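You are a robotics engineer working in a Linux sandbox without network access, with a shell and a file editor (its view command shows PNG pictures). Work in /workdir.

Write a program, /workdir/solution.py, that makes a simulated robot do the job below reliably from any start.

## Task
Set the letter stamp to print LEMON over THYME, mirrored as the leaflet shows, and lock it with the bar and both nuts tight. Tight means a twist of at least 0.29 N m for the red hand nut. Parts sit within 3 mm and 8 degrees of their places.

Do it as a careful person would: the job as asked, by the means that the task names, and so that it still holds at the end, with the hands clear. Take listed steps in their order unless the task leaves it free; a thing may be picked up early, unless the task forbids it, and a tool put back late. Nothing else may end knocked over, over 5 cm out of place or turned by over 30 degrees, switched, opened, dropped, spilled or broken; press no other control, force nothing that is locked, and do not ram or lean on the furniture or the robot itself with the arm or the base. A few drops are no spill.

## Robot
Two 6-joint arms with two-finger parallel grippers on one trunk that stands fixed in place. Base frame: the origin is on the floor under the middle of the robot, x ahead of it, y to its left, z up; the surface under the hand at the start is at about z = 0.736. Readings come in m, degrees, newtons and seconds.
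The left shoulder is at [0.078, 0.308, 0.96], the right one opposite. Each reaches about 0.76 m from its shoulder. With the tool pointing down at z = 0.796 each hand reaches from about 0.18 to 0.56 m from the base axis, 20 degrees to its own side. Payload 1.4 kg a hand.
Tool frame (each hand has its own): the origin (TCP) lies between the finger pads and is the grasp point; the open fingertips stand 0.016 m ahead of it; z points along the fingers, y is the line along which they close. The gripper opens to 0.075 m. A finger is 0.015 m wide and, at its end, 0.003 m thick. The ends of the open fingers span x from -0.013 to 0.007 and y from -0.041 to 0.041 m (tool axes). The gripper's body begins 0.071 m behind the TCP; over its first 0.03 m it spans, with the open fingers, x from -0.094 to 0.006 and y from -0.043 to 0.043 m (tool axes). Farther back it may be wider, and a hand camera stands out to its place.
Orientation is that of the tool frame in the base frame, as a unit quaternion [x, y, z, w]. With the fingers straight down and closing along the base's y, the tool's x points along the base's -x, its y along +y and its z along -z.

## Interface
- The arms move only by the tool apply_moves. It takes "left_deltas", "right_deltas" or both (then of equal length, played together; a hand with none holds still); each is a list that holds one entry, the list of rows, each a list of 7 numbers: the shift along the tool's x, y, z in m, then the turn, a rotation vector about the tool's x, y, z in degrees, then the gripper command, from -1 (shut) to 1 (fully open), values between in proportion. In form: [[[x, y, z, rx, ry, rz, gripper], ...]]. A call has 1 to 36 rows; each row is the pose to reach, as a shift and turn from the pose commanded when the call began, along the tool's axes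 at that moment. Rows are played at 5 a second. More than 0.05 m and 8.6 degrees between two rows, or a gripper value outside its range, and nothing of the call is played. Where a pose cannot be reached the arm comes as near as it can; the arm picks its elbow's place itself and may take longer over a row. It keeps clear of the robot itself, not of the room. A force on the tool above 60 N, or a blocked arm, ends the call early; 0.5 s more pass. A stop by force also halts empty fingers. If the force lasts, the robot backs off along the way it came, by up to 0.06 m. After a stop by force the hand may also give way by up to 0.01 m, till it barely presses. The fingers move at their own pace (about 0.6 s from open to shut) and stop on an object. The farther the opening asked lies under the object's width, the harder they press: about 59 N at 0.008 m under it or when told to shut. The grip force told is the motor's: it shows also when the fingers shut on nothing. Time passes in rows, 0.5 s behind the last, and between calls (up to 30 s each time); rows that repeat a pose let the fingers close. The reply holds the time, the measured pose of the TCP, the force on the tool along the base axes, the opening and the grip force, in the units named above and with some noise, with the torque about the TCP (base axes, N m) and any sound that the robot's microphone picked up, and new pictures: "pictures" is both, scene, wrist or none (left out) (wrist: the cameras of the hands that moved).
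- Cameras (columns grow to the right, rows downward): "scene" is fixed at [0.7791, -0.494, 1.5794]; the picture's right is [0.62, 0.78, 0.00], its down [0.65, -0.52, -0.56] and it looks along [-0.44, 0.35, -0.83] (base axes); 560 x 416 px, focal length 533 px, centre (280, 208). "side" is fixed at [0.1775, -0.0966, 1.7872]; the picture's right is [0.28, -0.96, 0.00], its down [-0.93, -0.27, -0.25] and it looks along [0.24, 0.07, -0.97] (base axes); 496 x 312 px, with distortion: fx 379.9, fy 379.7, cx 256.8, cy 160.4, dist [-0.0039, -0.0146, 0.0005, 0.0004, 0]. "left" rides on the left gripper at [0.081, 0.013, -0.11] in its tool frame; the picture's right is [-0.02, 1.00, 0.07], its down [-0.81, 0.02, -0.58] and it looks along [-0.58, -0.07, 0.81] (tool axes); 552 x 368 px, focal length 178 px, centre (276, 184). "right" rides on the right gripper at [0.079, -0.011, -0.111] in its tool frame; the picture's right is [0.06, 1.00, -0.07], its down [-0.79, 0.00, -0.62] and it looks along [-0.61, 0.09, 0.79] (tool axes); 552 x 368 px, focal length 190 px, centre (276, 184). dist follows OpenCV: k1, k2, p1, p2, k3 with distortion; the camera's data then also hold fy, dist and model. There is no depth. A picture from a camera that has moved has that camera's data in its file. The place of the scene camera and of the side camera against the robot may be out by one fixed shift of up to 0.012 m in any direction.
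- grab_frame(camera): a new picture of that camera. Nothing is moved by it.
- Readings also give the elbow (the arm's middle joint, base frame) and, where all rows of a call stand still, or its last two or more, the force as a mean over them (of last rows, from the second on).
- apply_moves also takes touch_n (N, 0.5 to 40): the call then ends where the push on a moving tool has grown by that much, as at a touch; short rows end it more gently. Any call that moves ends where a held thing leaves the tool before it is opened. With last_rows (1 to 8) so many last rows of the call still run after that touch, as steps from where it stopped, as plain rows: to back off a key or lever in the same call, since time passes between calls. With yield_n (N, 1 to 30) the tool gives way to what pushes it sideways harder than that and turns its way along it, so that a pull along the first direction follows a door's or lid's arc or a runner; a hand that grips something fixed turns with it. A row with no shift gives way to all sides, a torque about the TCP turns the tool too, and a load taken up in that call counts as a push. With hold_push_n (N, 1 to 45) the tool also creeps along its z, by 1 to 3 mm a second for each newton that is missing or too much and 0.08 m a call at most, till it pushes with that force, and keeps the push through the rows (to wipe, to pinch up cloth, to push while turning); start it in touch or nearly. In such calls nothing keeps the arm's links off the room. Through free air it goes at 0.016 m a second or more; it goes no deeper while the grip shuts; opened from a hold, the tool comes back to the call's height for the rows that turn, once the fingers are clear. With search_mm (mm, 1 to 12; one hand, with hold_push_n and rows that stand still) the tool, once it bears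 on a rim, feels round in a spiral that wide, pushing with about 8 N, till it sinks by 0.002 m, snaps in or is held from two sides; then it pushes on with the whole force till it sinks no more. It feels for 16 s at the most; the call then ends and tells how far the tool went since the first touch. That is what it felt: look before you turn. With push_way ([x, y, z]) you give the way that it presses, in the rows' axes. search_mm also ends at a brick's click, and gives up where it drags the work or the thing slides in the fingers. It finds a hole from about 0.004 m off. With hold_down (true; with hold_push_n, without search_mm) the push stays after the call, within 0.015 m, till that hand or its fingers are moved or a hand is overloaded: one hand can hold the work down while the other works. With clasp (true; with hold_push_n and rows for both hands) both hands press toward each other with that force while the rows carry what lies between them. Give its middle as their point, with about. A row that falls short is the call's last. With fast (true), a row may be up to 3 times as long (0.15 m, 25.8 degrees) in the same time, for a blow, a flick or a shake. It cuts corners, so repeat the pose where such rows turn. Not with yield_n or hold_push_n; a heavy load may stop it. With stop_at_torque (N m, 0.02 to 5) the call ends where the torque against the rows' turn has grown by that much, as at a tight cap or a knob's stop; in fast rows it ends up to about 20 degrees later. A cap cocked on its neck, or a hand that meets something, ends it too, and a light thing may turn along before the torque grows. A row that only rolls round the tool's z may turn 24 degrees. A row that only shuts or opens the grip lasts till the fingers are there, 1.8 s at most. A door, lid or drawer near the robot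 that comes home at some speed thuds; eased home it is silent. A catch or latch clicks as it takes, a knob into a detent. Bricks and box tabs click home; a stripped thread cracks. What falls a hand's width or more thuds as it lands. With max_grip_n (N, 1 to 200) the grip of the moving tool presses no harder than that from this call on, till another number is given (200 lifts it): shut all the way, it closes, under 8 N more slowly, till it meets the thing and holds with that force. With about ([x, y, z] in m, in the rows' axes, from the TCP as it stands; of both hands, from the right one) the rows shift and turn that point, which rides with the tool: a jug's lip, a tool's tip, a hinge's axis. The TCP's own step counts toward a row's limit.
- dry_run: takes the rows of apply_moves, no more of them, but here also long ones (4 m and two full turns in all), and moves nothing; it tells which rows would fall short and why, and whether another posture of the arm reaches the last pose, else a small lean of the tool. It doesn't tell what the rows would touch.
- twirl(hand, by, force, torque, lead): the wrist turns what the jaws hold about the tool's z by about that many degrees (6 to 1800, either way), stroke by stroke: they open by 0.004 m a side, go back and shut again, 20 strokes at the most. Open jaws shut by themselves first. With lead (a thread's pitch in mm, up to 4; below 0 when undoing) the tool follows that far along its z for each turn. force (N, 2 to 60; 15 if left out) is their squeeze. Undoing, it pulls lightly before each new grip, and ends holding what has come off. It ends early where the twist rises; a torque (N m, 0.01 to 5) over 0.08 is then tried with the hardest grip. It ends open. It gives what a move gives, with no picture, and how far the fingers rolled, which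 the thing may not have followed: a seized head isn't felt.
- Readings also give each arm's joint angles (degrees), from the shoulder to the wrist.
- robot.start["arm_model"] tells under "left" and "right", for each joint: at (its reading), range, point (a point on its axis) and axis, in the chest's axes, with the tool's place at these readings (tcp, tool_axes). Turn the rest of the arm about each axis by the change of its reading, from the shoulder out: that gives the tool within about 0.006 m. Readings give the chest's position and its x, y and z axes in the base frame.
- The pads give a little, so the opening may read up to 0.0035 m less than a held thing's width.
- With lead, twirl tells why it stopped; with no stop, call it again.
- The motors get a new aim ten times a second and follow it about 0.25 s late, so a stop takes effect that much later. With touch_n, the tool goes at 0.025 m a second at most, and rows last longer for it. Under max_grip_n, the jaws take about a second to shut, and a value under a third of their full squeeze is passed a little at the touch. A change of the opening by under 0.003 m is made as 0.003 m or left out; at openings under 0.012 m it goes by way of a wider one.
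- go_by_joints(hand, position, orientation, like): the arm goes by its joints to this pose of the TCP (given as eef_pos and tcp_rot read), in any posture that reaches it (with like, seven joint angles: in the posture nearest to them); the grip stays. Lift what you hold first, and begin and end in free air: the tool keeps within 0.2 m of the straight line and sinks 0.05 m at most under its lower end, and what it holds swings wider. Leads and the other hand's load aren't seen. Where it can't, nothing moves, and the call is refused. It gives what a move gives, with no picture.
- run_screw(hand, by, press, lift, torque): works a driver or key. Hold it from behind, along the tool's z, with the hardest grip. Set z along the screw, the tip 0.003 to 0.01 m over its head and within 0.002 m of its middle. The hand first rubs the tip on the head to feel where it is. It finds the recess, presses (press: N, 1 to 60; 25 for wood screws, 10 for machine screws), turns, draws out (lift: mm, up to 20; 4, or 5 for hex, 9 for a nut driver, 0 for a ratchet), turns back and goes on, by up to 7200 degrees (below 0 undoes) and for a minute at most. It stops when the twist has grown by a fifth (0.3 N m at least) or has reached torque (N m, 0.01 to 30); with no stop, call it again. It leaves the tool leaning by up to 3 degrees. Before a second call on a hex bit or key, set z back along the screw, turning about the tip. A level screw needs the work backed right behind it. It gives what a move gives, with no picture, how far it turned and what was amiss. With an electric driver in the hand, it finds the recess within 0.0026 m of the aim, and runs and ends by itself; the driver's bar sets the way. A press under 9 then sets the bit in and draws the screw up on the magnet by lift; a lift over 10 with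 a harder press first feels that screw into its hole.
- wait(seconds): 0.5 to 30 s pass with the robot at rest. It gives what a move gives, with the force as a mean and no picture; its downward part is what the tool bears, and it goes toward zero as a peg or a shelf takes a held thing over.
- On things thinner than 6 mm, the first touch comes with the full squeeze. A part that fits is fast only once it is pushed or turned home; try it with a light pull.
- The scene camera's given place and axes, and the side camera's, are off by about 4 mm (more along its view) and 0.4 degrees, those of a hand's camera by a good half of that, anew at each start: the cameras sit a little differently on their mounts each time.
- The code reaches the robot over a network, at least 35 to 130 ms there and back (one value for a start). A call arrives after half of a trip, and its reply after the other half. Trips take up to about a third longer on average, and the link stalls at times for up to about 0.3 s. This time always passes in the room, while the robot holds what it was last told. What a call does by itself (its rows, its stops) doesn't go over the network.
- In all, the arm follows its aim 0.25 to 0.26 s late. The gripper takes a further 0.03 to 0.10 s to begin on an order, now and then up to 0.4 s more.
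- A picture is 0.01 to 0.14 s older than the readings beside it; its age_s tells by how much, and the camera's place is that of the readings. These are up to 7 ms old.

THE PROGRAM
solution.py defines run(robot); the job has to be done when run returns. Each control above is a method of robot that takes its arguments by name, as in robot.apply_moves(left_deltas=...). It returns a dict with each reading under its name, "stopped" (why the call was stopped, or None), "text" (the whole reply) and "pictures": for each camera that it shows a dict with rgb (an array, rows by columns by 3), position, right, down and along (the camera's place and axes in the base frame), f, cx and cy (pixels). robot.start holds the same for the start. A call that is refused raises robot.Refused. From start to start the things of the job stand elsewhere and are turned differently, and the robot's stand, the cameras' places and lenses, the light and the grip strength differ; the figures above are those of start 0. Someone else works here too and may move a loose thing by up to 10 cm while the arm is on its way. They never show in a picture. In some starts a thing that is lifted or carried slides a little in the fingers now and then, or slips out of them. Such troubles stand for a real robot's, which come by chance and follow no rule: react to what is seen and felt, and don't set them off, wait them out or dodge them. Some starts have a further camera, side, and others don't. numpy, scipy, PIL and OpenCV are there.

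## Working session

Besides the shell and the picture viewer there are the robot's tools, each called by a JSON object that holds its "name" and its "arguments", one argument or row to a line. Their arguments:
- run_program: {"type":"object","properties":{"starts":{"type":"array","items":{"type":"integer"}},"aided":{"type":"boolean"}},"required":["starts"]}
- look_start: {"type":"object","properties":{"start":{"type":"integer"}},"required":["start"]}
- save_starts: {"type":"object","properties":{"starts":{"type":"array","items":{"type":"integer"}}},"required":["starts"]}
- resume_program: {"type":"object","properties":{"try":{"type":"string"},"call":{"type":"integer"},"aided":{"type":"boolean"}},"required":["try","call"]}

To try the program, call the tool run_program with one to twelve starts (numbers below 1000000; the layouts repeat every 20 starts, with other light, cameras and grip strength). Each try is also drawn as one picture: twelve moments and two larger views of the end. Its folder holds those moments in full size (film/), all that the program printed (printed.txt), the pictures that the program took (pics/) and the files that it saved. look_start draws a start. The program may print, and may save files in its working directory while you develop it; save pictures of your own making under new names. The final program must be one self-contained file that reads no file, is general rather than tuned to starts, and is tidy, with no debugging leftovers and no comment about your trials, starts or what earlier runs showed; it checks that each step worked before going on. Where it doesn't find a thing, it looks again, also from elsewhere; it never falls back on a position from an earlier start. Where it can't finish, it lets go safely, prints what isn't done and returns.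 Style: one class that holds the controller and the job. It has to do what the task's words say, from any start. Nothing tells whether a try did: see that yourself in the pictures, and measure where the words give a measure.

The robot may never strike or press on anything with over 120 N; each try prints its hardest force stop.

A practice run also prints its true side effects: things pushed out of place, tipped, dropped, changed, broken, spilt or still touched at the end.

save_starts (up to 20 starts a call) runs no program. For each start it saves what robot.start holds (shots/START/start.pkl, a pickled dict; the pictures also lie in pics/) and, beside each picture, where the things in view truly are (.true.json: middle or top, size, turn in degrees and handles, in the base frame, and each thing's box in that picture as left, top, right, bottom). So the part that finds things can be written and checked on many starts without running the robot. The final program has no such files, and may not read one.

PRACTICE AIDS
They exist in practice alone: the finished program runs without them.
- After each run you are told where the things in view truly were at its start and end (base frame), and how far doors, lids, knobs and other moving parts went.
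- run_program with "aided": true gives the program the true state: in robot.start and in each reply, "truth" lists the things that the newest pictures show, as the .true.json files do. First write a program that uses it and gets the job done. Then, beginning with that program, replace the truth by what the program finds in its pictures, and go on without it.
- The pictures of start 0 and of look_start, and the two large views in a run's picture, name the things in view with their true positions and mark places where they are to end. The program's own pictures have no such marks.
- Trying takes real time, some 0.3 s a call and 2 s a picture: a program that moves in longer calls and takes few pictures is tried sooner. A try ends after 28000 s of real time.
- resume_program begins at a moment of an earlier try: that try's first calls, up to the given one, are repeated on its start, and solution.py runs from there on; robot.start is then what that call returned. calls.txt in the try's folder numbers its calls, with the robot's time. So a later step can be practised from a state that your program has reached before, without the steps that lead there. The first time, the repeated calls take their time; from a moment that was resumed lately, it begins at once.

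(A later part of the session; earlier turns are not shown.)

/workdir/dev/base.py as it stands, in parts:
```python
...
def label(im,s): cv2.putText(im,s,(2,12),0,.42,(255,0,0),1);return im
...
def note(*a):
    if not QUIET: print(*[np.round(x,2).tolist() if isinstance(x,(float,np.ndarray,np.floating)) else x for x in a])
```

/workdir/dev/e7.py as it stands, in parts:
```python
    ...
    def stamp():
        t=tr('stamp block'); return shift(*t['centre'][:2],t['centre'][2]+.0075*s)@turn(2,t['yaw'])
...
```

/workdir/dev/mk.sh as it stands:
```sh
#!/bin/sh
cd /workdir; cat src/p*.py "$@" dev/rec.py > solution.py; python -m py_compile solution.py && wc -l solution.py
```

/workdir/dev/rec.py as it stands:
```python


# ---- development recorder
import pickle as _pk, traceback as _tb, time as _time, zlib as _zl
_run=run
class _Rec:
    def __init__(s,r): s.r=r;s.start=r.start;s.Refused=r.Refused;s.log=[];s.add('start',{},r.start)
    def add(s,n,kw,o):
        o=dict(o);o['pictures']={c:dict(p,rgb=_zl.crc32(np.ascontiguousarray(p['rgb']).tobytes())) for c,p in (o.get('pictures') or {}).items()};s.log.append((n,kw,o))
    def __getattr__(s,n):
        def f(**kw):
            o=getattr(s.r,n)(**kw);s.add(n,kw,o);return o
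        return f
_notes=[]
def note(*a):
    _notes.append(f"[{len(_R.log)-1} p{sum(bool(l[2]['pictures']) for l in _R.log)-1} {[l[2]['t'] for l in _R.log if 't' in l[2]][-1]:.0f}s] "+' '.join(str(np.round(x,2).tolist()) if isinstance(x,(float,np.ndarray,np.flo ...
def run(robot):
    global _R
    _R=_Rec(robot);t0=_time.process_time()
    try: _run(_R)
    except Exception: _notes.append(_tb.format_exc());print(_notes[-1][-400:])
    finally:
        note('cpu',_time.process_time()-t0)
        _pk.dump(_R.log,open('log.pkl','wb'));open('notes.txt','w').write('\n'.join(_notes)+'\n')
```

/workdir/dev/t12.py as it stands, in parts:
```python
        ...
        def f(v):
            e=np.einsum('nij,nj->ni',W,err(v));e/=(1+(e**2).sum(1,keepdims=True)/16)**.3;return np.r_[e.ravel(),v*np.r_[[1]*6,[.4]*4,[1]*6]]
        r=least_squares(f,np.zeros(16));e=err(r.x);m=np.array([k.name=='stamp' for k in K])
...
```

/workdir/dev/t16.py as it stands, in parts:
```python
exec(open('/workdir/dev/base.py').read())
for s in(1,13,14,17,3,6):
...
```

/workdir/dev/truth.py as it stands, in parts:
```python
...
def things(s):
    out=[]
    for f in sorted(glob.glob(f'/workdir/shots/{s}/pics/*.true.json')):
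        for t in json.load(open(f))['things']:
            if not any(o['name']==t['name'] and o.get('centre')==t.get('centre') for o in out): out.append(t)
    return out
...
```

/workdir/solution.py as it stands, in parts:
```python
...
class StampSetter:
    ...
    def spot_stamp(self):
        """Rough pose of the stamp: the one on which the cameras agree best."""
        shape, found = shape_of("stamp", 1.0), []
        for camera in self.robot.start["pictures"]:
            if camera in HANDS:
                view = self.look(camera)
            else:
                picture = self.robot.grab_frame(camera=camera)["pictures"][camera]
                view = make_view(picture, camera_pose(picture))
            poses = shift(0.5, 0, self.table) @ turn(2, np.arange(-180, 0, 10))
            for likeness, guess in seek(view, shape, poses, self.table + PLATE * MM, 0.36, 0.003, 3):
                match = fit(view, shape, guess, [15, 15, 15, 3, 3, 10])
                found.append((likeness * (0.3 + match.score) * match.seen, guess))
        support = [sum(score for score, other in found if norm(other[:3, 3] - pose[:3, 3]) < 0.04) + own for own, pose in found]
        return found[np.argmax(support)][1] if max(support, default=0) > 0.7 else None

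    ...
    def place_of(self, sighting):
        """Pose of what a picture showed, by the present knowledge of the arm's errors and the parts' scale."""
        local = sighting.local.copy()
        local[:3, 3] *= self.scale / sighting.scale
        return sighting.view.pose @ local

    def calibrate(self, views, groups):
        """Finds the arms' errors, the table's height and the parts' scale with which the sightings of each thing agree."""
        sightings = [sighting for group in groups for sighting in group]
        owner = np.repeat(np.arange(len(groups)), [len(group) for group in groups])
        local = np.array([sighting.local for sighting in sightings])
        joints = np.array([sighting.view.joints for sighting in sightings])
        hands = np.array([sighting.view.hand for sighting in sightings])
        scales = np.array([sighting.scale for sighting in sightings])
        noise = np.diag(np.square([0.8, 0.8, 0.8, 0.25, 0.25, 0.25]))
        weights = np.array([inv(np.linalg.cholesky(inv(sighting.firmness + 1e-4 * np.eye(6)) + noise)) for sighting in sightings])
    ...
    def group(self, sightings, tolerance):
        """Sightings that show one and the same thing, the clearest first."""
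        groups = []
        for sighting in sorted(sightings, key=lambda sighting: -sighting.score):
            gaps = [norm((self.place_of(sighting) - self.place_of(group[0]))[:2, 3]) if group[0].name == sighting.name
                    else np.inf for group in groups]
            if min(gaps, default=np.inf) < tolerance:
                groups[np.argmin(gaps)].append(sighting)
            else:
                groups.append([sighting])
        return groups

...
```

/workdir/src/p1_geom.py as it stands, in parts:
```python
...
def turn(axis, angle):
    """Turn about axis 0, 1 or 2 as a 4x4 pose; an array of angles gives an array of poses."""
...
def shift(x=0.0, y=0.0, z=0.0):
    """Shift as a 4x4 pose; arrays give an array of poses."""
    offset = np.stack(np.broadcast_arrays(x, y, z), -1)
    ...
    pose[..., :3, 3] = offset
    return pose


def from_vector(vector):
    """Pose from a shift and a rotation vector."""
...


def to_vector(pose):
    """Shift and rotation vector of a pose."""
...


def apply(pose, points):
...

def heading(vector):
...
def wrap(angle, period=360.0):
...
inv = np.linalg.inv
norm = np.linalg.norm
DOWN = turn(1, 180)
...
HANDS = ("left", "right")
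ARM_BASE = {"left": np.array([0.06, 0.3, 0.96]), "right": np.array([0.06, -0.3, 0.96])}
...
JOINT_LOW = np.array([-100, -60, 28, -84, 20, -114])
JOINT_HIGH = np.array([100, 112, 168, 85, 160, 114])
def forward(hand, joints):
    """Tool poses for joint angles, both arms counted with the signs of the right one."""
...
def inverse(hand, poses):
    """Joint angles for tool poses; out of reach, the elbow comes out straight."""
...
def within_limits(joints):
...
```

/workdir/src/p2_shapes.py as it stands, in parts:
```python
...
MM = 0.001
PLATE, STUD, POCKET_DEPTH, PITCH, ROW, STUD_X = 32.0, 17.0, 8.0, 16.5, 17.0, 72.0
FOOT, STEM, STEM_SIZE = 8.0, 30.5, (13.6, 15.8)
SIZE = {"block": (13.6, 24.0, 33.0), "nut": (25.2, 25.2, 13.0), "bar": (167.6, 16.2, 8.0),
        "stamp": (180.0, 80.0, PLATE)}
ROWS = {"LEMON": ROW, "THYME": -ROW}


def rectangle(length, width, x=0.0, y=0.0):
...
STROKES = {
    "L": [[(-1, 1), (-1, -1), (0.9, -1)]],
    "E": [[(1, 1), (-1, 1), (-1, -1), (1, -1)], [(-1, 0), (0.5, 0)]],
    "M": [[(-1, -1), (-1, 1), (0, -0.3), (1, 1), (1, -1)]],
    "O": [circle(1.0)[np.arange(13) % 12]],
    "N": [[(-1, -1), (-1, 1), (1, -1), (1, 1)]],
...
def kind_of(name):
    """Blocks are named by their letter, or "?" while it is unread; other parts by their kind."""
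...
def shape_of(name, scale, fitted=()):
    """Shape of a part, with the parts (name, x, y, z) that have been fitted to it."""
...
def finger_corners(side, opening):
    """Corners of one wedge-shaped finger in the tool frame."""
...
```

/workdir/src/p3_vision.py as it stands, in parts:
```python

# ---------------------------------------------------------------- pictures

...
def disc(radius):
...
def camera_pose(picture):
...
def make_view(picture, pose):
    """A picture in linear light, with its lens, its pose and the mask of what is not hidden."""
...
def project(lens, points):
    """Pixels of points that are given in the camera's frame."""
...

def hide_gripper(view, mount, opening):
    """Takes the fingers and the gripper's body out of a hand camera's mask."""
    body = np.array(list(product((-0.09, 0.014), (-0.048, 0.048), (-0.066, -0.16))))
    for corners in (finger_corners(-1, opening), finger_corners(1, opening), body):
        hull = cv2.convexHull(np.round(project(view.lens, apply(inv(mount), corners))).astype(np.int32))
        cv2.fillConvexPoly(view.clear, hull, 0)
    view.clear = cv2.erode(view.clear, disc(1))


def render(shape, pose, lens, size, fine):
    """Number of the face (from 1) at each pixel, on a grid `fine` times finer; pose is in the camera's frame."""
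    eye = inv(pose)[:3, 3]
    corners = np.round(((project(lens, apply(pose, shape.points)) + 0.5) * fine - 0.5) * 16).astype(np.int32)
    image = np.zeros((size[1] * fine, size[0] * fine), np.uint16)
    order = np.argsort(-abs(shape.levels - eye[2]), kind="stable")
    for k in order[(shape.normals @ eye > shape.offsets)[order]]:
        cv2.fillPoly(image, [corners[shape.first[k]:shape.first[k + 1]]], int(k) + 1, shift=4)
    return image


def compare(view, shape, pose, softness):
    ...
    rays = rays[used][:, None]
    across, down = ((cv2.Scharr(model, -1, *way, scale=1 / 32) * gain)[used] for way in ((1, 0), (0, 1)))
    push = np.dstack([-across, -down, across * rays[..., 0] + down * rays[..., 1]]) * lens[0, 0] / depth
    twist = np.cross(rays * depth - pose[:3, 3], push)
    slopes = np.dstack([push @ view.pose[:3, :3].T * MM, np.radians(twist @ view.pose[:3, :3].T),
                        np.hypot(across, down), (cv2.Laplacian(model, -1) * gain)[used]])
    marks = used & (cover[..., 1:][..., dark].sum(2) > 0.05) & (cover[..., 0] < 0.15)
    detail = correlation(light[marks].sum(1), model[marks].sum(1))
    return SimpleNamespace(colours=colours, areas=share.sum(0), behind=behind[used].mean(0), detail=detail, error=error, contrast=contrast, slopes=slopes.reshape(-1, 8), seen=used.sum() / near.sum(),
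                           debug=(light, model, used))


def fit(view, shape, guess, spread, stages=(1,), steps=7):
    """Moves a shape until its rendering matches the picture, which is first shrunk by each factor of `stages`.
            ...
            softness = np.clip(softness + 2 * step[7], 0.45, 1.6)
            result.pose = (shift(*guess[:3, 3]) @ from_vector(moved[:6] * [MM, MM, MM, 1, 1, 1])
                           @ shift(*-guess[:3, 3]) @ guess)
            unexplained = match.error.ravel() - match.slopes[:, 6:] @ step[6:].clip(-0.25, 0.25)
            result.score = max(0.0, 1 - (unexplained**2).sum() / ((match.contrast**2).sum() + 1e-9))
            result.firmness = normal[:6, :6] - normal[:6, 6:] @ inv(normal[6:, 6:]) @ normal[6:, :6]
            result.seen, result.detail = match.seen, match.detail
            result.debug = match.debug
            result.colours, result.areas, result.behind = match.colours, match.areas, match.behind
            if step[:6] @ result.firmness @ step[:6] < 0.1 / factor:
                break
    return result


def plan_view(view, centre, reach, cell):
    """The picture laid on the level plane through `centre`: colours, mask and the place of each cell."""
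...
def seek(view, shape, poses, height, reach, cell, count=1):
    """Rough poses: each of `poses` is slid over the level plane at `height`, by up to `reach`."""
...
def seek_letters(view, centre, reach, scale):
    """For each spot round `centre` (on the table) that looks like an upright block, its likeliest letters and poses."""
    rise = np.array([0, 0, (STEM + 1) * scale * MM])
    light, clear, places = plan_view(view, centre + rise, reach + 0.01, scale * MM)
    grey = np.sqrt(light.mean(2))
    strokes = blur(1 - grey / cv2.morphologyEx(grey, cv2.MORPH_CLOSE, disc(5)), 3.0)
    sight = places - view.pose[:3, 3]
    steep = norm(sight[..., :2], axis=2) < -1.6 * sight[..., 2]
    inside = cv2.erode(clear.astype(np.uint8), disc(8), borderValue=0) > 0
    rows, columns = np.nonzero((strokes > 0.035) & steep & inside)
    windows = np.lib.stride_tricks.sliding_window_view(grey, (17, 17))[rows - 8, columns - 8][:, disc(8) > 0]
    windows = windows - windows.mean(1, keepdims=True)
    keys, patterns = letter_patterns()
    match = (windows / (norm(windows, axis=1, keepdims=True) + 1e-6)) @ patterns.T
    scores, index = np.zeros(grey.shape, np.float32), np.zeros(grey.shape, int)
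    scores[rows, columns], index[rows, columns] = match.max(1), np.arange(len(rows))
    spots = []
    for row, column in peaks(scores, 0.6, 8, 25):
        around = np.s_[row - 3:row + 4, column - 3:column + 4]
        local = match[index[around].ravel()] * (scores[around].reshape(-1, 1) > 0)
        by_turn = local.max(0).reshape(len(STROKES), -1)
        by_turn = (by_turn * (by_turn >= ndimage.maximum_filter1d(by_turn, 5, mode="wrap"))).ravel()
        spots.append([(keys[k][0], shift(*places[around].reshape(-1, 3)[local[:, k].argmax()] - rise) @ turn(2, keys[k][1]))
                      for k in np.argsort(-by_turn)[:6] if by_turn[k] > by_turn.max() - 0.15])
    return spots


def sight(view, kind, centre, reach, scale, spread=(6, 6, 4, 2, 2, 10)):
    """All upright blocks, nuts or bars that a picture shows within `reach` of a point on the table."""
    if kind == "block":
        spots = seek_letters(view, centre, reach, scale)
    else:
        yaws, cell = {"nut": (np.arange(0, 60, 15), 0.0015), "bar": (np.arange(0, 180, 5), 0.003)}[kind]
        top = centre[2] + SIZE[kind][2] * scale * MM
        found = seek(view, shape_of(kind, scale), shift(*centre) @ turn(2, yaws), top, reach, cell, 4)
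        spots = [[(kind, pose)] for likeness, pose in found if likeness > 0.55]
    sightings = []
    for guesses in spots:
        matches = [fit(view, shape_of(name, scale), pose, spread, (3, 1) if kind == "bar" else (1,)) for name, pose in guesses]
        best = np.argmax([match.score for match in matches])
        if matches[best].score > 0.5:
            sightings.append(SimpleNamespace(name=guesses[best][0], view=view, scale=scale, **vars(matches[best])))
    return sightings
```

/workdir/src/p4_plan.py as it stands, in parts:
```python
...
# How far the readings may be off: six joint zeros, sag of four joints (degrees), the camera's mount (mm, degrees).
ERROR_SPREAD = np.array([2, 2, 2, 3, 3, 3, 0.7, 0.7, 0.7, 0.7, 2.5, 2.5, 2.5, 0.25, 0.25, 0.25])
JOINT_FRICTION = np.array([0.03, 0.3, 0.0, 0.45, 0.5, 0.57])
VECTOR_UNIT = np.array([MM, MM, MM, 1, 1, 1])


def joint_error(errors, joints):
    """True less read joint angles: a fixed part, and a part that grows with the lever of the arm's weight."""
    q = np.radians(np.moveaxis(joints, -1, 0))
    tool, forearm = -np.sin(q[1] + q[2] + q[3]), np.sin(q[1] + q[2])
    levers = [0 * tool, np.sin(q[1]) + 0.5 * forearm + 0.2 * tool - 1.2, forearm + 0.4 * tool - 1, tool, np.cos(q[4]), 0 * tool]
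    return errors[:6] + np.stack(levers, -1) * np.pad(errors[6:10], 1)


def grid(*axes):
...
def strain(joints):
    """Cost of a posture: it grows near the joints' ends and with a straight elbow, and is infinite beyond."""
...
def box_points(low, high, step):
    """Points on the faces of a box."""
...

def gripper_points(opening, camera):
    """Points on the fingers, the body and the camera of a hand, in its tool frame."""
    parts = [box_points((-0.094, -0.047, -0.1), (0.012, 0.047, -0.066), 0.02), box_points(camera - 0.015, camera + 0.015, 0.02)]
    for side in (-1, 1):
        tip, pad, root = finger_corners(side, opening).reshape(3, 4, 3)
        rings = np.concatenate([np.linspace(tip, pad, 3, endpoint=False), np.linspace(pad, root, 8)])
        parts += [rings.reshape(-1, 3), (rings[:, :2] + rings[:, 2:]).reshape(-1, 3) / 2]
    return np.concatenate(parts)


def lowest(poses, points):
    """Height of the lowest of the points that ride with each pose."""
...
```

```bash
cd /workdir && cp -r src /tmp/src_old && python - <<'EOF'
p='src/p2_shapes.py';s=open(p).read()
s=s.replace('''ROWS = {"LEMON": ROW, "THYME": -ROW}
''','''MAT = 4.0
ROWS = {"LEMON": ROW, "THYME": -ROW}
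SYMMETRY = {"nut": 60, "bar": 180, "stamp": 180, "O": 180, "N": 180, "H": 180, "?": 180}

# Name and place on the stamp of each part, in the leaflet's order; mirrored, the words run from right to left.
SEATS = ([(letter, (2 - k) * PITCH, y, PLATE - POCKET_DEPTH) for word, y in ROWS.items() for k, letter in enumerate(word)]
         + [("bar", 0.0, 0.0, PLATE)] + [("nut", x, 0.0, PLATE + SIZE["bar"][2]) for x in (STUD_X, -STUD_X)])
''')
open(p,'w').write(s)

p='src/p3_vision.py';s=open(p).read()
s=s.replace("return SimpleNamespace(colours=colours, areas=share.sum(0), behind=behind[used].mean(0), detail=detail, error","return SimpleNamespace(detail=detail, error")
s=s.replace("\n            result.colours, result.areas, result.behind = match.colours, match.areas, match.behind","")
a=s.index('def hide_gripper');b=s.index('def render')
s=s[:a]+'''def hide(view, corners):
    """Takes a convex body out of a view's mask."""
    hull = cv2.convexHull(np.round(project(view.lens, apply(inv(view.pose), corners))).astype(np.int32))
    cv2.fillConvexPoly(view.clear, hull, 0)
    cv2.polylines(view.clear, [hull], True, 0, 2)


'''+s[b:]
a=s.index('def sight(')
s=s[:a]+'''def lying_poses(centre, scale):
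    """A block that has fallen on either of its sides at `centre`, at every turn."""
    length, width, height = np.multiply(SIZE["block"], scale * MM)
    sides = [shift(-height / 2, 0, length / 2) @ turn(1, 90), shift(0, height / 2, 0.55 * width) @ turn(0, 100)]
    return [shift(*centre) @ turn(2, np.arange(0, 360, 15)) @ side for side in sides]


def sight(view, kind, centre, reach, scale):
    """All upright blocks, lying blocks ("?"), nuts or bars that a picture shows within `reach` of a point under them."""
    def guesses(poses, height, cell):
        found = seek(view, shape_of(kind, scale), poses, centre[2] + height * scale * MM, reach, cell, 4)
        return [[(kind, pose)] for likeness, pose in found if likeness > 0.5]

    if kind == "block":
        spots = seek_letters(view, centre, reach, scale)
    elif kind == "?":
        spots = [spot for poses in lying_poses(centre, scale) for spot in guesses(poses, SIZE["block"][0], 0.0015)]
    else:
        step, cell = (15, 0.0015) if kind == "nut" else (5, 0.003)
        spots = guesses(shift(*centre) @ turn(2, np.arange(0, SYMMETRY[kind], step)), SIZE[kind][2], cell)
    sightings = []
    for spot in spots:
        matches = []
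        for name, pose in spot:
            matches.append(match_part(view, name, scale, pose, (6, 6, 4, 2, 2, 10), (3, 1) if kind == "bar" else (1,)))
            if matches[0].quality < 0.35:
                break
        sightings.append(max(matches, key=lambda match: match.quality))
    return [sighting for sighting in sightings if sighting.quality > 0.5]


def match_part(view, name, scale, guess, spread, stages=(1,), fitted=()):
    """A sighting: the fit of a named part, with its pose in the camera's frame and its quality from 0 to 1."""
    match = fit(view, shape_of(name, scale, fitted), guess, spread, stages)
    quality = match.score * (match.detail if name in STROKES or name == "bar" else 0.9)
    return SimpleNamespace(name=name, view=view, scale=scale, local=inv(view.pose) @ match.pose, quality=quality, **vars(match))
'''
s=s.replace("np.argsort(-by_turn)[:6] if by_turn[k] > by_turn.max() - 0.15","np.argsort(-by_turn)[:4] if by_turn[k] > by_turn.max() - 0.15")
open(p,'w').write(s)

p='src/p4_plan.py';s=open(p).read()
s=s.replace("[2, 2, 2, 3, 3, 3, 0.7, 0.7, 0.7, 0.7,","[2, 2, 2, 3, 3, 3, 1, 1.5, 1.5, 1,")
s=s.replace("np.sin(q[1] + q[2])\n","np.sin(q[1] + q[2] - 0.24)\n")
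s+='''

def ease(count):
    """Shares of a way from 0 to 1, in steps that begin and end gently."""
    return (1 - np.cos(np.linspace(0, np.pi, count + 1))) / 2


def between(begin, end, shares):
    step = to_vector(inv(begin) @ end)
    return np.array([begin @ from_vector(share * step) for share in shares])


def carry_points(poses, points):
    """The points that ride with each of the poses."""
    return points @ np.swapaxes(poses[..., :3, :3], -1, -2) + poses[..., None, :3, 3]


def gap(points, pose, size):
    """Distance from points to a box that stands on the origin of `pose`; below zero inside it."""
    beyond = abs(apply(inv(pose), points) - [0, 0, size[2] / 2]) - size / 2
    return norm(np.maximum(beyond, 0), axis=-1) + np.minimum(beyond.max(-1), 0)


def nearest_turn(name, pose, like):
    """Of the poses in which a part looks the same, the one that is turned most like another."""
    poses = pose @ turn(2, np.arange(0, 360, SYMMETRY.get(name, 360)))
    return poses[(poses[:, :3, :3] * like[:3, :3]).sum((1, 2)).argmax()]


@lru_cache(maxsize=None)
def grips_of(kind, scale):
    """Ways to hold a part: the tool's poses in its frame, the widths held, and the costs of carrying and of fitting it so.

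    A lean above zero tips the hand toward its camera.
    """
    leans = range(-50, 51, 10)
    if kind == "block":
        x, yaw, lean = grid([0], range(0, 360, 90), range(-90, 91, 10))
        z, width, cost = STEM - 6, np.where(yaw % 180, *STEM_SIZE), 0 * x
        fitting = np.select([(yaw == 0) & (abs(lean - 20) <= 10), (yaw == 180) & (abs(lean) <= 20)],
                            [((lean - 17) / 15)**2, 0.7 + (lean / 20)**2], np.inf)
    elif kind == "nut":
        x, yaw, lean = grid([0], [90], leans)
        z, width, cost = 9.5, SIZE["nut"][0] + 0 * x, 0 * x
        fitting = np.where(lean == 0, 0, np.inf)
    elif kind == "bar":
        x, yaw, lean = grid([-55, -25, 0, 25, 55], [0], leans)
        z, width, cost = 7.5, SIZE["bar"][1] + 0 * x, abs(x) / 50
        fitting = np.where((x == 55) & (abs(lean - 10) <= 10), ((lean - 10) / 15)**2, np.inf)
    else:
        x, yaw, lean = grid([-STUD_X, STUD_X], [yaw for yaw in range(0, 360, 15) if abs(yaw % 180 - 90) <= 45], leans)
        z, width, cost = PLATE + 9, 5 + 0 * x, ((yaw % 180 - 90) / 25)**2
        fitting = cost
    poses = shift(x * scale * MM, 0, z * scale * MM) @ turn(2, yaw) @ turn(1, -lean) @ DOWN @ shift(z=-PAD)
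    return SimpleNamespace(poses=poses, widths=width * scale * MM, carrying=cost, fitting=fitting)
'''
s=s.replace("VECTOR_UNIT = np.array([MM, MM, MM, 1, 1, 1])\n","""VECTOR_UNIT = np.array([MM, MM, MM, 1, 1, 1])
PAD = 0.010
HAND_OUTLINE = np.array([(x, side * y, z) for side in (-1, 1) for x, y, z in (
    (-0.094, 0.047, -0.066), (-0.094, 0.047, -0.1), (0.015, 0.047, -0.066), (0.097, 0.027, -0.095), (0.097, 0.027, -0.125))])
""")
open(p,'w').write(s)
EOF
cat > src/p5_job.py <<'EOF'


# ---------------------------------------------------------------- the controller and the job

OPEN, SHUT = 0.075, 0.0
FINGER_ROOM = 0.016
ROUGH_TABLE_HEIGHT = 0.736
TRAVEL_HEIGHT = 0.072
TRUNK_FRONT = 0.15
GROUND_CELL = 0.004
RELAY_COST = 4.0
PARK = {hand: shift(0.28, ARM_BASE[hand][1], 0.94) @ DOWN for hand in HANDS}


class StampSetter:
    """A step that meets a setback raises InterruptedError and is begun again; RuntimeError gives the job up."""

    def __init__(self, robot):
        self.robot, self.reply = robot, robot.start
        self.table, self.scale = ROUGH_TABLE_HEIGHT, 1.0
        self.things, self.fitted, self.arms = [], (), {}
        self.stamp = self.berth = self.ground = self.limits = None
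        for hand in HANDS:
            mount = inv(self.read_pose(hand)) @ camera_pose(robot.grab_frame(camera=hand)["pictures"][hand])
            self.arms[hand] = SimpleNamespace(aim=self.read_pose(hand), opening=OPEN, given_mount=mount, parked=False,
                                              errors=np.zeros(len(ERROR_SPREAD)), friction=JOINT_FRICTION, load=None)

    # ------------------------------------------------------------ readings

    def read_pose(self, hand):
        pose = shift(*self.reply[hand + "_eef_pos"])
        pose[:3, :3] = Rotation.from_quat(self.reply[hand + "_tcp_rot"]).as_matrix()
        return pose

    def true_pose(self, hand, joints):
        return forward(hand, joints + joint_error(self.arms[hand].errors, joints))

    def tool(self, hand):
        return self.true_pose(hand, inverse(hand, self.read_pose(hand)))

    def joints_for(self, hand, poses):
        joints, errors = inverse(hand, poses), self.arms[hand].errors
        return joints - joint_error(errors, joints - joint_error(errors, joints))

    def mount(self, hand):
        arm = self.arms[hand]
        return arm.given_mount @ from_vector(arm.errors[10:] * VECTOR_UNIT)

    def size_of(self, name):
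        return np.multiply(SIZE[kind_of(name)], self.scale * MM)

    def corners_of(self, name, margin=0.0):
        length, width, height = self.size_of(name)
        return np.array([(*p, z) for p in rectangle(length + 2 * margin, width + 2 * margin) for z in (-margin, height + margin)])

    def seat_pose(self, seat, stamp=None):
        return (self.stamp.pose if stamp is None else stamp) @ shift(*np.multiply(seat[1:], self.scale * MM))

    def look(self, hand):
        """A picture from a hand's camera, without the fingers and the gripper's body."""
        tool, opening = self.tool(hand), self.reply[hand + "_opening"]
        view = make_view(self.robot.grab_frame(camera=hand)["pictures"][hand], tool @ self.mount(hand))
        body = list(product((-0.09, 0.014), (-0.048, 0.048), (-0.066, -0.16)))
        for corners in (finger_corners(-1, opening), finger_corners(1, opening), body):
            hide(view, apply(tool, corners))
        view.hand, view.joints = hand, inverse(hand, self.read_pose(hand))
        return view

    # ------------------------------------------------------------ moving

    def play(self, hand, joints, **options):
        """Runs through rows of joint angles; False if one of the stops in `options` ended them early."""
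        arm = self.arms[hand]
        poses = forward(hand, np.clip(joints, JOINT_LOW - 4, JOINT_HIGH + 4))
        for first in range(0, len(poses), 36):
            part = poses[first:first + 36]
            rows = [[*row, 2 * arm.opening / OPEN - 1] for row in to_vector(inv(arm.aim) @ part).tolist()]
            self.reply = self.robot.apply_moves(**{hand + "_deltas": [rows]}, fast=True, **options)
            ended = self.reply["stopped"] or "out of reach" in self.reply["text"]
            arm.aim, arm.parked = self.read_pose(hand) if ended else part[-1], False
            if arm.load and self.reply[hand + "_opening"] < 0.4 * arm.load.width:
                raise InterruptedError("the load slipped out")
            if ended and not options:
                raise InterruptedError(self.reply["stopped"] or "out of reach")
            if ended:
                return False
        return True

    def set_fingers(self, hand, opening):
        """Opens or shuts the fingers, with the arm's aim eased to where the arm is."""
        arm, joints = self.arms[hand], inverse(hand, self.read_pose(hand))
        if norm((arm.aim - self.read_pose(hand))[:3, 3]) > 0.002 and opening > arm.opening:
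            self.play(hand, [joints])
        arm.opening = opening
        self.play(hand, [joints, joints])

    def glide(self, hand, *goals, speed=0.06, **options):
        """Moves the tool along straight lines; each joint's aim leads by as much as its friction holds it back."""
        poses = self.tool(hand)[None]
        for goal in goals:
            way = norm(to_vector(inv(poses[-1]) @ goal) * [1, 1, 1, MM, MM, MM])
            poses = np.concatenate([poses, between(poses[-1], goal, ease(round(2.5 + 5 * way / speed))[1:])])
        joints = self.joints_for(hand, poses)
        rows = joints[1:] + self.arms[hand].friction * np.clip(np.diff(joints, axis=0) / 0.002, -1, 1)
        return self.play(hand, rows, **options)

    def settle(self, hand, goal, tolerance=0.001):
        """Brings the tool to a pose in free air as closely as the joints allow."""
        for _ in range(3):
            q0 = inverse(hand, self.read_pose(hand))  #dev
            self.glide(hand, goal)
            note("  settle", (goal - self.tool(hand))[:3, 3] * 1000, "dq", self.joints_for(hand, goal) - q0, "res", self.joints_for(hand, goal) - inverse(hand, self.read_pose(hand)))
            if norm((goal - self.tool(hand))[:3, 3]) < tolerance:
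                break

    def riding_points(self, hand):
        """Outermost points of a hand and of its load, in the tool's frame."""
        arm = self.arms[hand]
        parts = [HAND_OUTLINE, finger_corners(-1, arm.opening), finger_corners(1, arm.opening)]
        if arm.load:
            parts.append(apply(arm.load.held, self.corners_of(arm.load.name)))
        return np.concatenate(parts)

    def raised(self, hand, pose):
        """The pose above this one from which a hand may travel; where reach is short, it lies nearer to the shoulder."""
        rise = max(0.0, self.table + TRAVEL_HEIGHT - lowest(pose, self.riding_points(hand)))
        inward = (ARM_BASE[hand] - pose[:3, 3])[:2]
        poses = shift(*np.outer(inward / norm(inward), np.arange(0, 0.1, 0.004)), rise) @ pose
        return poses[within_limits(self.joints_for(hand, poses)).argmax()]

    def rise(self, hand):
        tool = self.tool(hand)
        above = self.raised(hand, tool)
        if norm((above - tool)[:2, 3]) > 0.005 and above[2, 3] - tool[2, 3] > 0.03:
            self.glide(hand, shift(z=0.03) @ tool, above, speed=0.1)
        elif above[2, 3] - tool[2, 3] > 0.005:
            self.glide(hand, above, speed=0.1)

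    def travel(self, hand, goal):
        """Goes by the joints to a pose in free air, sinking no lower than the straight line would."""
        if goal is not PARK[hand]:
            self.park(HANDS[hand == "left"])
        self.rise(hand)
        begin, end = inverse(hand, self.arms[hand].aim), self.joints_for(hand, goal)
        for count in range(2, 80):
            share = ease(count)
            poses = self.true_pose(hand, begin + share[:, None] * (end - begin))
            low = lowest(poses, self.riding_points(hand))
            poses[:, 2, 3] += np.maximum(low[0] + share * (low[-1] - low[0]) - low, 0)
            steps = to_vector(inv(poses[:-1]) @ poses[1:])
            if max(norm(steps[:, :3], axis=1).max() / 0.05, norm(steps[:, 3:], axis=1).max() / 21) < min(count / 7, 1)**2:
                break
        self.play(hand, self.joints_for(hand, np.concatenate([poses[1:], poses[-1:]])))

    def move_over(self, hand, pose):
        self.travel(hand, self.raised(hand, pose))

    def park(self, hand):
        if not self.arms[hand].parked:
            self.travel(hand, PARK[hand])
            self.arms[hand].parked = True

    def in_bounds(self, hand, poses):
        """Whether the hand keeps off the trunk, the other hand, the table and whatever stands round the things."""
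        x, y, z = np.moveaxis(carry_points(poses, HAND_OUTLINE), -1, 0)
        far, right, left = self.limits
        return ((x > TRUNK_FRONT) & (x < far + 0.3 * (z - self.table)) & (y > right) & (y < left)
                & (y * np.sign(ARM_BASE[hand][1]) > -0.22) & (z > self.table + 0.008)).all(-1)

    def view_from_above(self, hands, spot, distance, floor, roll=None):
        """A picture of a spot by the hand that is best placed, with no part of it under `floor`; None if out of reach."""
        tilts, rolls, ahead, aside = grid(range(-20, 61, 10), range(-100, 101, 20), (5, 15, 25), range(-45, 46, 15))
        choices = []
        for hand in hands:
            poses = turn(2, heading(spot - ARM_BASE[hand])) @ turn(1, -tilts) @ turn(2, rolls) @ DOWN
            rays = (poses @ turn(1, -ahead) @ turn(0, aside))[:, :3, 2]
            poses[:, :3, 3] = spot - poses[:, :3, :3] @ self.mount(hand)[:3, 3]
            away = (self.table + floor - lowest(poses, self.riding_points(hand))) / np.maximum(-rays[:, 2], 1e-3)
            away = np.maximum(away, distance)
            poses[:, :3, 3] -= rays * away[:, None]
            change = rolls - (-inverse(hand, self.arms[hand].aim)[5] if roll is None else roll)
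            cost = (5 * away + 5 * (1 + rays[:, 2]) + abs(change) / 120 + (aside / 60)**2 + ((ahead - 15) / 25)**2
                    + 0.2 * strain(self.joints_for(hand, poses)) + np.where(self.in_bounds(hand, poses), 0, np.inf))
            choices.append((cost.min(), hand, poses[cost.argmin()]))
        cost, hand, pose = min(choices)
        if np.isinf(cost):
            return None
        self.rise(hand)
        self.arms[hand].opening = OPEN
        self.travel(hand, pose)
        return self.look(hand)
EOF
cat > src/p6_look.py <<'EOF'

    # ------------------------------------------------------------ the look round

    def spot_stamp(self):
        """Rough pose of the stamp: the one on which the cameras agree best."""
        shape, found = shape_of("stamp", self.scale, self.fitted), []
        for camera in self.robot.start["pictures"]:
            if camera in HANDS:
                view = self.look(camera)
            else:
                picture = self.robot.grab_frame(camera=camera)["pictures"][camera]
                view = make_view(picture, camera_pose(picture))
            poses = shift(0.5, 0, self.table) @ turn(2, np.arange(-180, 0, 10))
            for likeness, guess in seek(view, shape, poses, self.table + PLATE * MM, 0.36, 0.003, 3):
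                match = fit(view, shape, guess, [15, 15, 15, 3, 3, 10])
                found.append((likeness * (0.3 + match.score) * match.seen, guess))
        support = [sum(score for score, other in found if norm(other[:3, 3] - pose[:3, 3]) < 0.04) + own for own, pose in found]
        note("spot", max(support, default=0))
        return found[np.argmax(support)][1] if max(support, default=0) > 0.7 else None

    def survey(self, x, y):
        """Pictures of the table round a point, from many postures of both arms."""
        views = []
        for hand in HANDS:
            side = np.sign(ARM_BASE[hand][1])
            across = np.linspace(np.clip(y + side * 0.36, -0.48, 0.48), y / 2 + side * 0.04, 4)
            spots = ([(x - 0.14, y, 0) for y in across] + [(x, y, side * roll) for roll in (-80, 0, 80)]
                     + [(x + 0.1, y, side * 70) for y in across[::-1]] + [(x - 0.02, y, side * -60) for y in across[:3]])
            views += [self.view_from_above([hand], np.array([*spot, self.table + PLATE * MM]), 0.19, 0.11, roll)
                      for *spot, roll in spots]
        return [view for view in views if view]

    def place_of(self, sighting):
        """Pose of what a picture showed, by the present knowledge of the arm's errors and the parts' scale."""
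        local = sighting.local.copy()
        local[:3, 3] *= self.scale / sighting.scale
        return sighting.view.pose @ local

    def calibrate(self, views, groups):
        """Finds the arms' errors, the table's height and the parts' scale with which the sightings of each thing agree."""
        sightings = [sighting for group in groups for sighting in group]
        owner = np.repeat(np.arange(len(groups)), [len(group) for group in groups])
        local = np.array([sighting.local for sighting in sightings])
        joints = np.array([sighting.view.joints for sighting in sightings])
        hands = np.array([sighting.view.hand for sighting in sightings])
        scales = np.array([sighting.scale for sighting in sightings])
        noise = np.diag(np.square([0.8, 0.8, 0.8, 0.25, 0.25, 0.25]))
        weights = np.array([inv(np.linalg.cholesky(inv(sighting.firmness + 1e-4 * np.eye(6)) + noise)) for sighting in sightings])
        yaws = np.array([heading(self.place_of(sighting)[:, 0]) for sighting in sightings])
        periods = np.array([SYMMETRY.get(sighting.name, 180) for sighting in sightings])
        places = np.array([[*self.place_of(group[0])[:2, 3] / MM, 0, heading(self.place_of(group[0])[:, 0])] for group in groups])
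        flips = np.round((yaws - places[owner, 3]) / periods) * periods
        lifts = np.array([0.3 if group[0].name == "stamp" else 2.0 for group in groups])

        def adopt(values):
            for hand, errors in zip(HANDS, values[2:34].reshape(2, -1)):
                self.arms[hand].errors = errors * ERROR_SPREAD
            self.table, self.scale = ROUGH_TABLE_HEIGHT + 0.007 * values[0], 1 + 0.05 * values[1]
            return values[34:].reshape(-1, 4)

        def residuals(values, tolerance):
            x, y, lift, yaw = adopt(values)[owner].T
            seen = local.copy()
            seen[:, :3, 3] *= (self.scale / scales)[:, None]
            for hand in HANDS:
                seen[hands == hand] = self.true_pose(hand, joints[hands == hand]) @ self.mount(hand) @ seen[hands == hand]
            error = to_vector(shift(-x * MM, -y * MM, -self.table - lift * MM) @ seen @ turn(2, -yaw - flips)) / VECTOR_UNIT
            error = np.einsum("nij,nj->ni", weights, error)
            error /= (1 + (error**2).sum(1, keepdims=True) / tolerance**2)**0.42
            return np.concatenate([error.ravel(), values[:34], values[36::4] / lifts])

        values = np.concatenate([[(self.table - ROUGH_TABLE_HEIGHT) / 0.007, (self.scale - 1) / 0.05],
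                                 *(self.arms[hand].errors / ERROR_SPREAD for hand in HANDS), places.ravel()])
        for tolerance in (10, 3):
            values = least_squares(residuals, values, args=(tolerance,), max_nfev=20, ftol=1e-4).x
        adopt(values)
        note("calib", len(sightings), self.table * 1000, self.scale * 100)
        for view in views:
            view.pose = self.true_pose(view.hand, view.joints) @ self.mount(view.hand)

    def sight_stamp(self, view, poses, rises, reach):
        """The stamp in a picture, sought round the given poses and at several heights."""
        shape = shape_of("stamp", self.scale, self.fitted)
        found = [item for rise in rises
                 for item in seek(view, shape, shift(z=rise) @ poses, poses[0, 2, 3] + rise + PLATE * MM, reach, 0.003)]
        likeness, guess = max(found, key=lambda item: item[0], default=(0, None))
        if likeness < 0.45:
            return []
        sighting = match_part(view, "stamp", self.scale, guess, [15, 15, 15, 4, 4, 10], (2, 1), self.fitted)
        return [sighting] if sighting.quality > 0.6 else []

    def group(self, sightings, tolerance, label=str):
        """Sightings that show one and the same thing, the clearest first."""
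        groups = []
        for sighting in sorted(sightings, key=lambda sighting: -sighting.quality):
            gaps = [norm((self.place_of(sighting) - self.place_of(group[0]))[:2, 3])
                    if label(group[0].name) == label(sighting.name) else np.inf for group in groups]
            if min(gaps, default=np.inf) < tolerance:
                groups[np.argmin(gaps)].append(sighting)
            else:
                groups.append([sighting])
        return groups

    def sight_all(self, views, kinds):
        return [sighting for view, kind in product(views, kinds)
                for sighting in sight(view, kind, np.array([*view.pose[:2, 3], self.table]), 0.24, self.scale)]

    def middle_of(self, thing):
        return apply(thing.pose, [0, 0, self.size_of(thing.name)[2] / 2])

    def enlist(self, sightings):
        """Adds the things that the sightings show, where no better attested thing stands."""
        found = []
        for group in self.group(sightings, 0.008, kind_of):
            weights = np.array([(item.quality - 0.5) * (0.25 / norm(item.local[:3, 3]))**4 for item in group])
            votes = [weights[[other.name == item.name for other in group]].sum() for item in group]
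            best = group[np.argmax(votes + 0.01 * weights)]
            found.append(SimpleNamespace(name=best.name, pose=self.place_of(best), trust=max(votes), checked=False))
        for thing in sorted(found, key=lambda thing: -thing.trust):
            if thing.trust > 0.08 and self.room_at(self.middle_of(thing)) > 0.008:
                self.things.append(thing)

    def map_ground(self, views):
        """Maps the mats and how far each point of the table lies from an edge of a mat or of the known table."""
        centre, plans = np.array([*self.stamp.pose[:2, 3], self.table]), []
        for view in views:
            light, clear, places = plan_view(view, centre, 0.5, GROUND_CELL)
            ahead = apply(inv(view.pose), places)
            tone = np.log(light)
            layers = np.dstack([tone[..., 1] - tone[..., 0], np.gradient(tone, axis=1)])
            clear = (cv2.erode(clear.astype(np.uint8), disc(2)) > 0) & (norm(ahead, axis=2) < 0.5) & (ahead[..., 2] > 0.05)
            plans.append(np.ma.masked_array(layers, np.dstack([~clear] * 4)))
        plan = np.ma.median(np.ma.stack(plans), 0).filled(0)
        x, y = places[..., 0], places[..., 1]
        sure = np.array([self.middle_of(thing) for thing in self.things if thing.trust > 0.3])
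        mats = np.zeros(x.shape, np.uint8)
        green = (plan[..., 0] > 0.4) & (x > sure[:, 0].min()) & (x < self.limits[0])
        for outline in cv2.findContours(green.astype(np.uint8), cv2.RETR_EXTERNAL, cv2.CHAIN_APPROX_SIMPLE)[0]:
            if cv2.contourArea(outline) * GROUND_CELL**2 > 0.003:
                cv2.fillConvexPoly(mats, np.round(cv2.boxPoints(cv2.minAreaRect(outline))).astype(np.int32), 1)
        edges = []
        for slope in np.arange(-0.2, 0.2, 0.01):
            nearest = (sure[:, 0] - slope * sure[:, 1]).min()
            line = np.round((nearest - x + slope * y) / GROUND_CELL)
            edges += [(norm(plan[line == k, 1:].clip(-0.1, 0.1).sum(0)), slope, nearest - k * GROUND_CELL) for k in range(4, 36)]
        _, slope, front = max(edges)
        note("front edge", slope, front, max(edges)[0], np.median([e[0] for e in edges]))
        known = (x - slope * y > front + 0.008) & (x < sure[:, 0].max()) & (y > sure[:, 1].min() - 0.1) & (y < sure[:, 1].max() + 0.1)
        footing = sum(ndimage.distance_transform_edt(known & (mats == on), GROUND_CELL) for on in (0, 1))
        self.ground = SimpleNamespace(places=places, mats=mats, footing=footing)

    def ground_at(self, layer, points):
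        cells = np.round((points - self.ground.places[0, 0]) / GROUND_CELL * [1, -1, 0]).astype(int).clip(0, len(layer) - 1)
        return layer[cells[..., 1], cells[..., 0]]

    def look_round(self):
        """Finds the stamp, then the arms' errors, the loose parts and the free table."""
        for hand in HANDS:
            self.park(hand)
        rough = self.spot_stamp()
        if rough is None:
            raise RuntimeError("the stamp is not in view")
        self.middle = rough[:2, 3]
        self.limits = rough[[0, 1, 1], 3] + [0.11, -0.48, 0.48]
        views = self.survey(*self.middle)
        self.views = views  #dev
        stamps = [sighting for view in views
                  for sighting in self.sight_stamp(view, rough @ turn(2, [-7, 0, 7]), np.arange(-0.03, 0.04, 0.012), 0.09)]
        self.calibrate(views, [max(self.group(stamps, 0.06), key=len)])
        parts = self.sight_all(views, ("block", "nut", "bar"))
        for tolerance in (0.02, 0.01):
            self.calibrate(views, [group for group in self.group(stamps + parts, tolerance) if len(group) > 2])
        self.enlist(max(self.group(stamps, 0.008), key=len))
        self.stamp = self.things[0]
        self.enlist(parts)
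        self.map_ground(views)
        note("things", *[f"{t.name}:{t.trust:.2f}{versus(self, t)}" for t in self.things])
        note("errors", *[self.arms[h].errors for h in HANDS])
        return True

    # ------------------------------------------------------------ keeping track of things

    def locate_stamp(self, hand):
        """Renews the stamp's pose from a picture; False if the picture doesn't show it."""
        view, load = self.look(hand), self.arms[hand].load
        if load and load is not self.stamp:
            hide(view, apply(self.tool(hand) @ load.held, self.corners_of(load.name, 0.002)))
        found = [match_part(view, "stamp", self.scale, self.stamp.pose, [8, 8, 6, 1.5, 1.5, 4], (2, 1), self.fitted)]
        if found[0].quality < 0.6:
            found += self.sight_stamp(view, self.stamp.pose @ turn(2, np.arange(0, 360, 8)), [0], 0.14)
        best = max(found, key=lambda sighting: sighting.quality)
        note("  stamp", [round(f.quality, 2) for f in found], best.seen, to_vector(inv(self.stamp.pose) @ best.pose) / VECTOR_UNIT)
        if best.quality > 0.45:
            self.stamp.pose = best.pose if self.fitted else nearest_turn("stamp", best.pose, self.stamp.pose)
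        return best.quality > 0.45

    def locate(self, view, thing):
        """Renews a loose thing's name and pose from a close picture; False if the picture doesn't show it."""
        centre, kind = self.middle_of(thing), kind_of(thing.name)
        centre[2] = self.table + self.ground_at(self.ground.mats, centre) * MAT * MM
        for reach in (0.02, 0.13):
            found = [sighting for kind in ((kind, "?") if kind == "block" else (kind,))
                     for sighting in sight(view, kind, centre, reach, self.scale)
                     if self.room_at(self.middle_of(sighting), thing, 0.3) > 0.004]
            note("  locate", thing.name, reach, [(f.name, round(f.quality, 2)) for f in found])
            if found:
                best = max(found, key=lambda sighting: sighting.quality)
                thing.name, thing.pose = best.name, nearest_turn(best.name, best.pose, thing.pose)
                thing.trust, thing.checked = 1.0, True
                note("  at", versus(self, thing))
                return True
        return False

    def examine(self, thing):
        """Takes a close look at a thing, and strikes it off the list if it isn't there."""
        view = self.view_from_above(HANDS, self.middle_of(thing), 0.15, TRAVEL_HEIGHT)
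        if not (view and self.locate(view, thing)):
            self.forget(thing)

    def forget(self, thing):
        self.things = [other for other in self.things if other is not thing]

    def find(self, name):
        """The loose part of that name, or else a block that has yet to be stood up and read."""
        for _ in range(3):
            while True:
                names = [thing.name for thing in self.things if thing.trust > 0.3]
                wanted = [seat[0] for seat in SEATS[len(self.fitted):]]
                if name in names:
                    return max((thing for thing in self.things if thing.name == name), key=lambda thing: thing.trust)
                doubtful = [thing for thing in self.things if kind_of(thing.name) == kind_of(name) and not thing.checked
                            and (thing.trust < 0.6 or names.count(thing.name) > wanted.count(thing.name))]
                if not doubtful:
                    break
                self.examine(max(doubtful, key=lambda thing: (thing.name == name, thing.name in wanted, thing.trust)))
            if kind_of(name) == "block" and "?" in names:
                return max((thing for thing in self.things if thing.name == "?"), key=lambda thing: thing.trust)
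            self.enlist(self.sight_all(self.survey(*self.middle), ("block", "?") if name in STROKES else (name,)))
        raise RuntimeError(f"no {name} was found")
EOF
cat > src/p7_plan.py <<'EOF'

    # ------------------------------------------------------------ planning

    def room_at(self, points, without=None, trust=0.0):
        """Distance from points to the nearest thing; the stamp counts as high as its type."""
        room = np.full(points.shape[:-1], 1.0)
        for thing in self.things:
            if thing is not without and thing.trust > trust:
                size = self.size_of(thing.name) * ([1, 1, 1.8] if thing.name == "stamp" else 1)
                room = np.minimum(room, gap(points, thing.pose, size))
        return room

    def effort(self, hand, poses):
        """Cost of bringing the tool to each pose and of lifting it from there; infinite where it can't be done."""
        cost, steep = np.full(poses.shape[:-2], np.inf), poses[..., 2, 2] < -0.55
        poses = poses[steep]
        cost[steep] = (strain(self.joints_for(hand, poses)) + 0.3 * strain(self.joints_for(hand, shift(z=0.03) @ poses))
                       + 2 * (1 + poses[:, 2, 2]) + np.where(self.in_bounds(hand, poses), 0, np.inf))
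        return cost

    def crowding(self, poses, opening, thing):
        """Cost of how near the open hand comes to other things at each pose."""
        room = self.room_at(carry_points(poses, gripper_points(opening)), thing).min(-1)
        return (np.maximum(0.012 - room, 0) / 0.004)**3

    def fitting_effort(self, hand, seat, stamps):
        """Cost of fitting a part with each grip, for each pose of the stamp; a nut's hand has to turn all the way."""
        grips = grips_of(kind_of(seat[0]), self.scale)
        usable = np.isfinite(grips.fitting)
        poses = self.seat_pose(seat, stamps)[:, None] @ grips.poses[usable]
        if seat[0] == "nut":
            poses[:, 0, :3, :3] = (turn(2, heading((poses[:, 0, :3, 3] - ARM_BASE[hand]).T)) @ DOWN)[:, :3, :3]
        cost = np.tile(grips.fitting, (len(stamps), 1))
        cost[:, usable] += 2 * self.effort(hand, poses)
        return cost

    def stamp_path(self, berth):
        return between(self.stamp.pose, berth, np.linspace(0, 1, 9))

    def room_by_path(self, points, berth):
        return np.min([gap(points, pose, self.size_of("stamp")) for pose in self.stamp_path(berth)], 0)

    def resting_places(self, thing):
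        """Poses in which a part could be put down for a while, and their costs."""
        spots = self.ground.places[::5, ::5][self.ground.footing[::5, ::5] > 0.02]
        spots = spots + np.outer(self.ground_at(self.ground.mats, spots), [0, 0, MAT * MM])
        attitudes = turn(2, np.arange(0, 360, 15))
        if thing.pose[2, 2] < 0.7:
            lying = shift(*-self.middle_of(thing)[:2], -lowest(thing.pose, self.corners_of(thing.name))) @ thing.pose
            attitudes = np.concatenate([attitudes, attitudes @ lying])
        poses = shift(*spots.T)[:, None] @ attitudes
        length = self.size_of(thing.name)[0] / 2 - 0.01
        points = carry_points(poses, np.outer(np.linspace(-length, length, 7) if thing.name == "bar" else [0], [1, 0, 0]))
        room = np.minimum.reduce([self.room_at(points, thing), self.room_by_path(points, self.berth),
                                  self.ground_at(self.ground.footing, points) + 0.012]).min(-1)
        cost = np.where(room > 0.03, (np.maximum(0.055 - room, 0) / 0.02)**2, np.inf)
        tiles = np.round(spots[:, :2] / 0.06) @ [1, 100]
        order = np.argsort(cost.min(1) + 0.1 * spots[:, 0])
        chosen = order[np.unique(tiles[order], return_index=True)[1]]
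        usable = np.isfinite(cost[chosen])
        return poses[chosen][usable], cost[chosen][usable]

    def plan(self, thing, seat, direct=True):
        """The best hand and grip for a part, and where to put it down if it can't go to its seat in that grip."""
        grips = grips_of(kind_of(thing.name), self.scale)
        turns = turn(2, np.arange(0, 360, SYMMETRY.get(thing.name, 360)))
        opening = grips.widths.max() + FINGER_ROOM

        def efforts(poses):
            return np.concatenate([self.effort(hand, poses[..., None, :, :] @ grips.poses) + grips.carrying for hand in HANDS], -1)

        takes = efforts(thing.pose @ turns) + np.tile(self.crowding((thing.pose @ turns)[:, None] @ grips.poses, opening, thing), 2)
        fits = np.concatenate([self.fitting_effort(hand, seat, self.berth[None])[0] for hand in HANDS])
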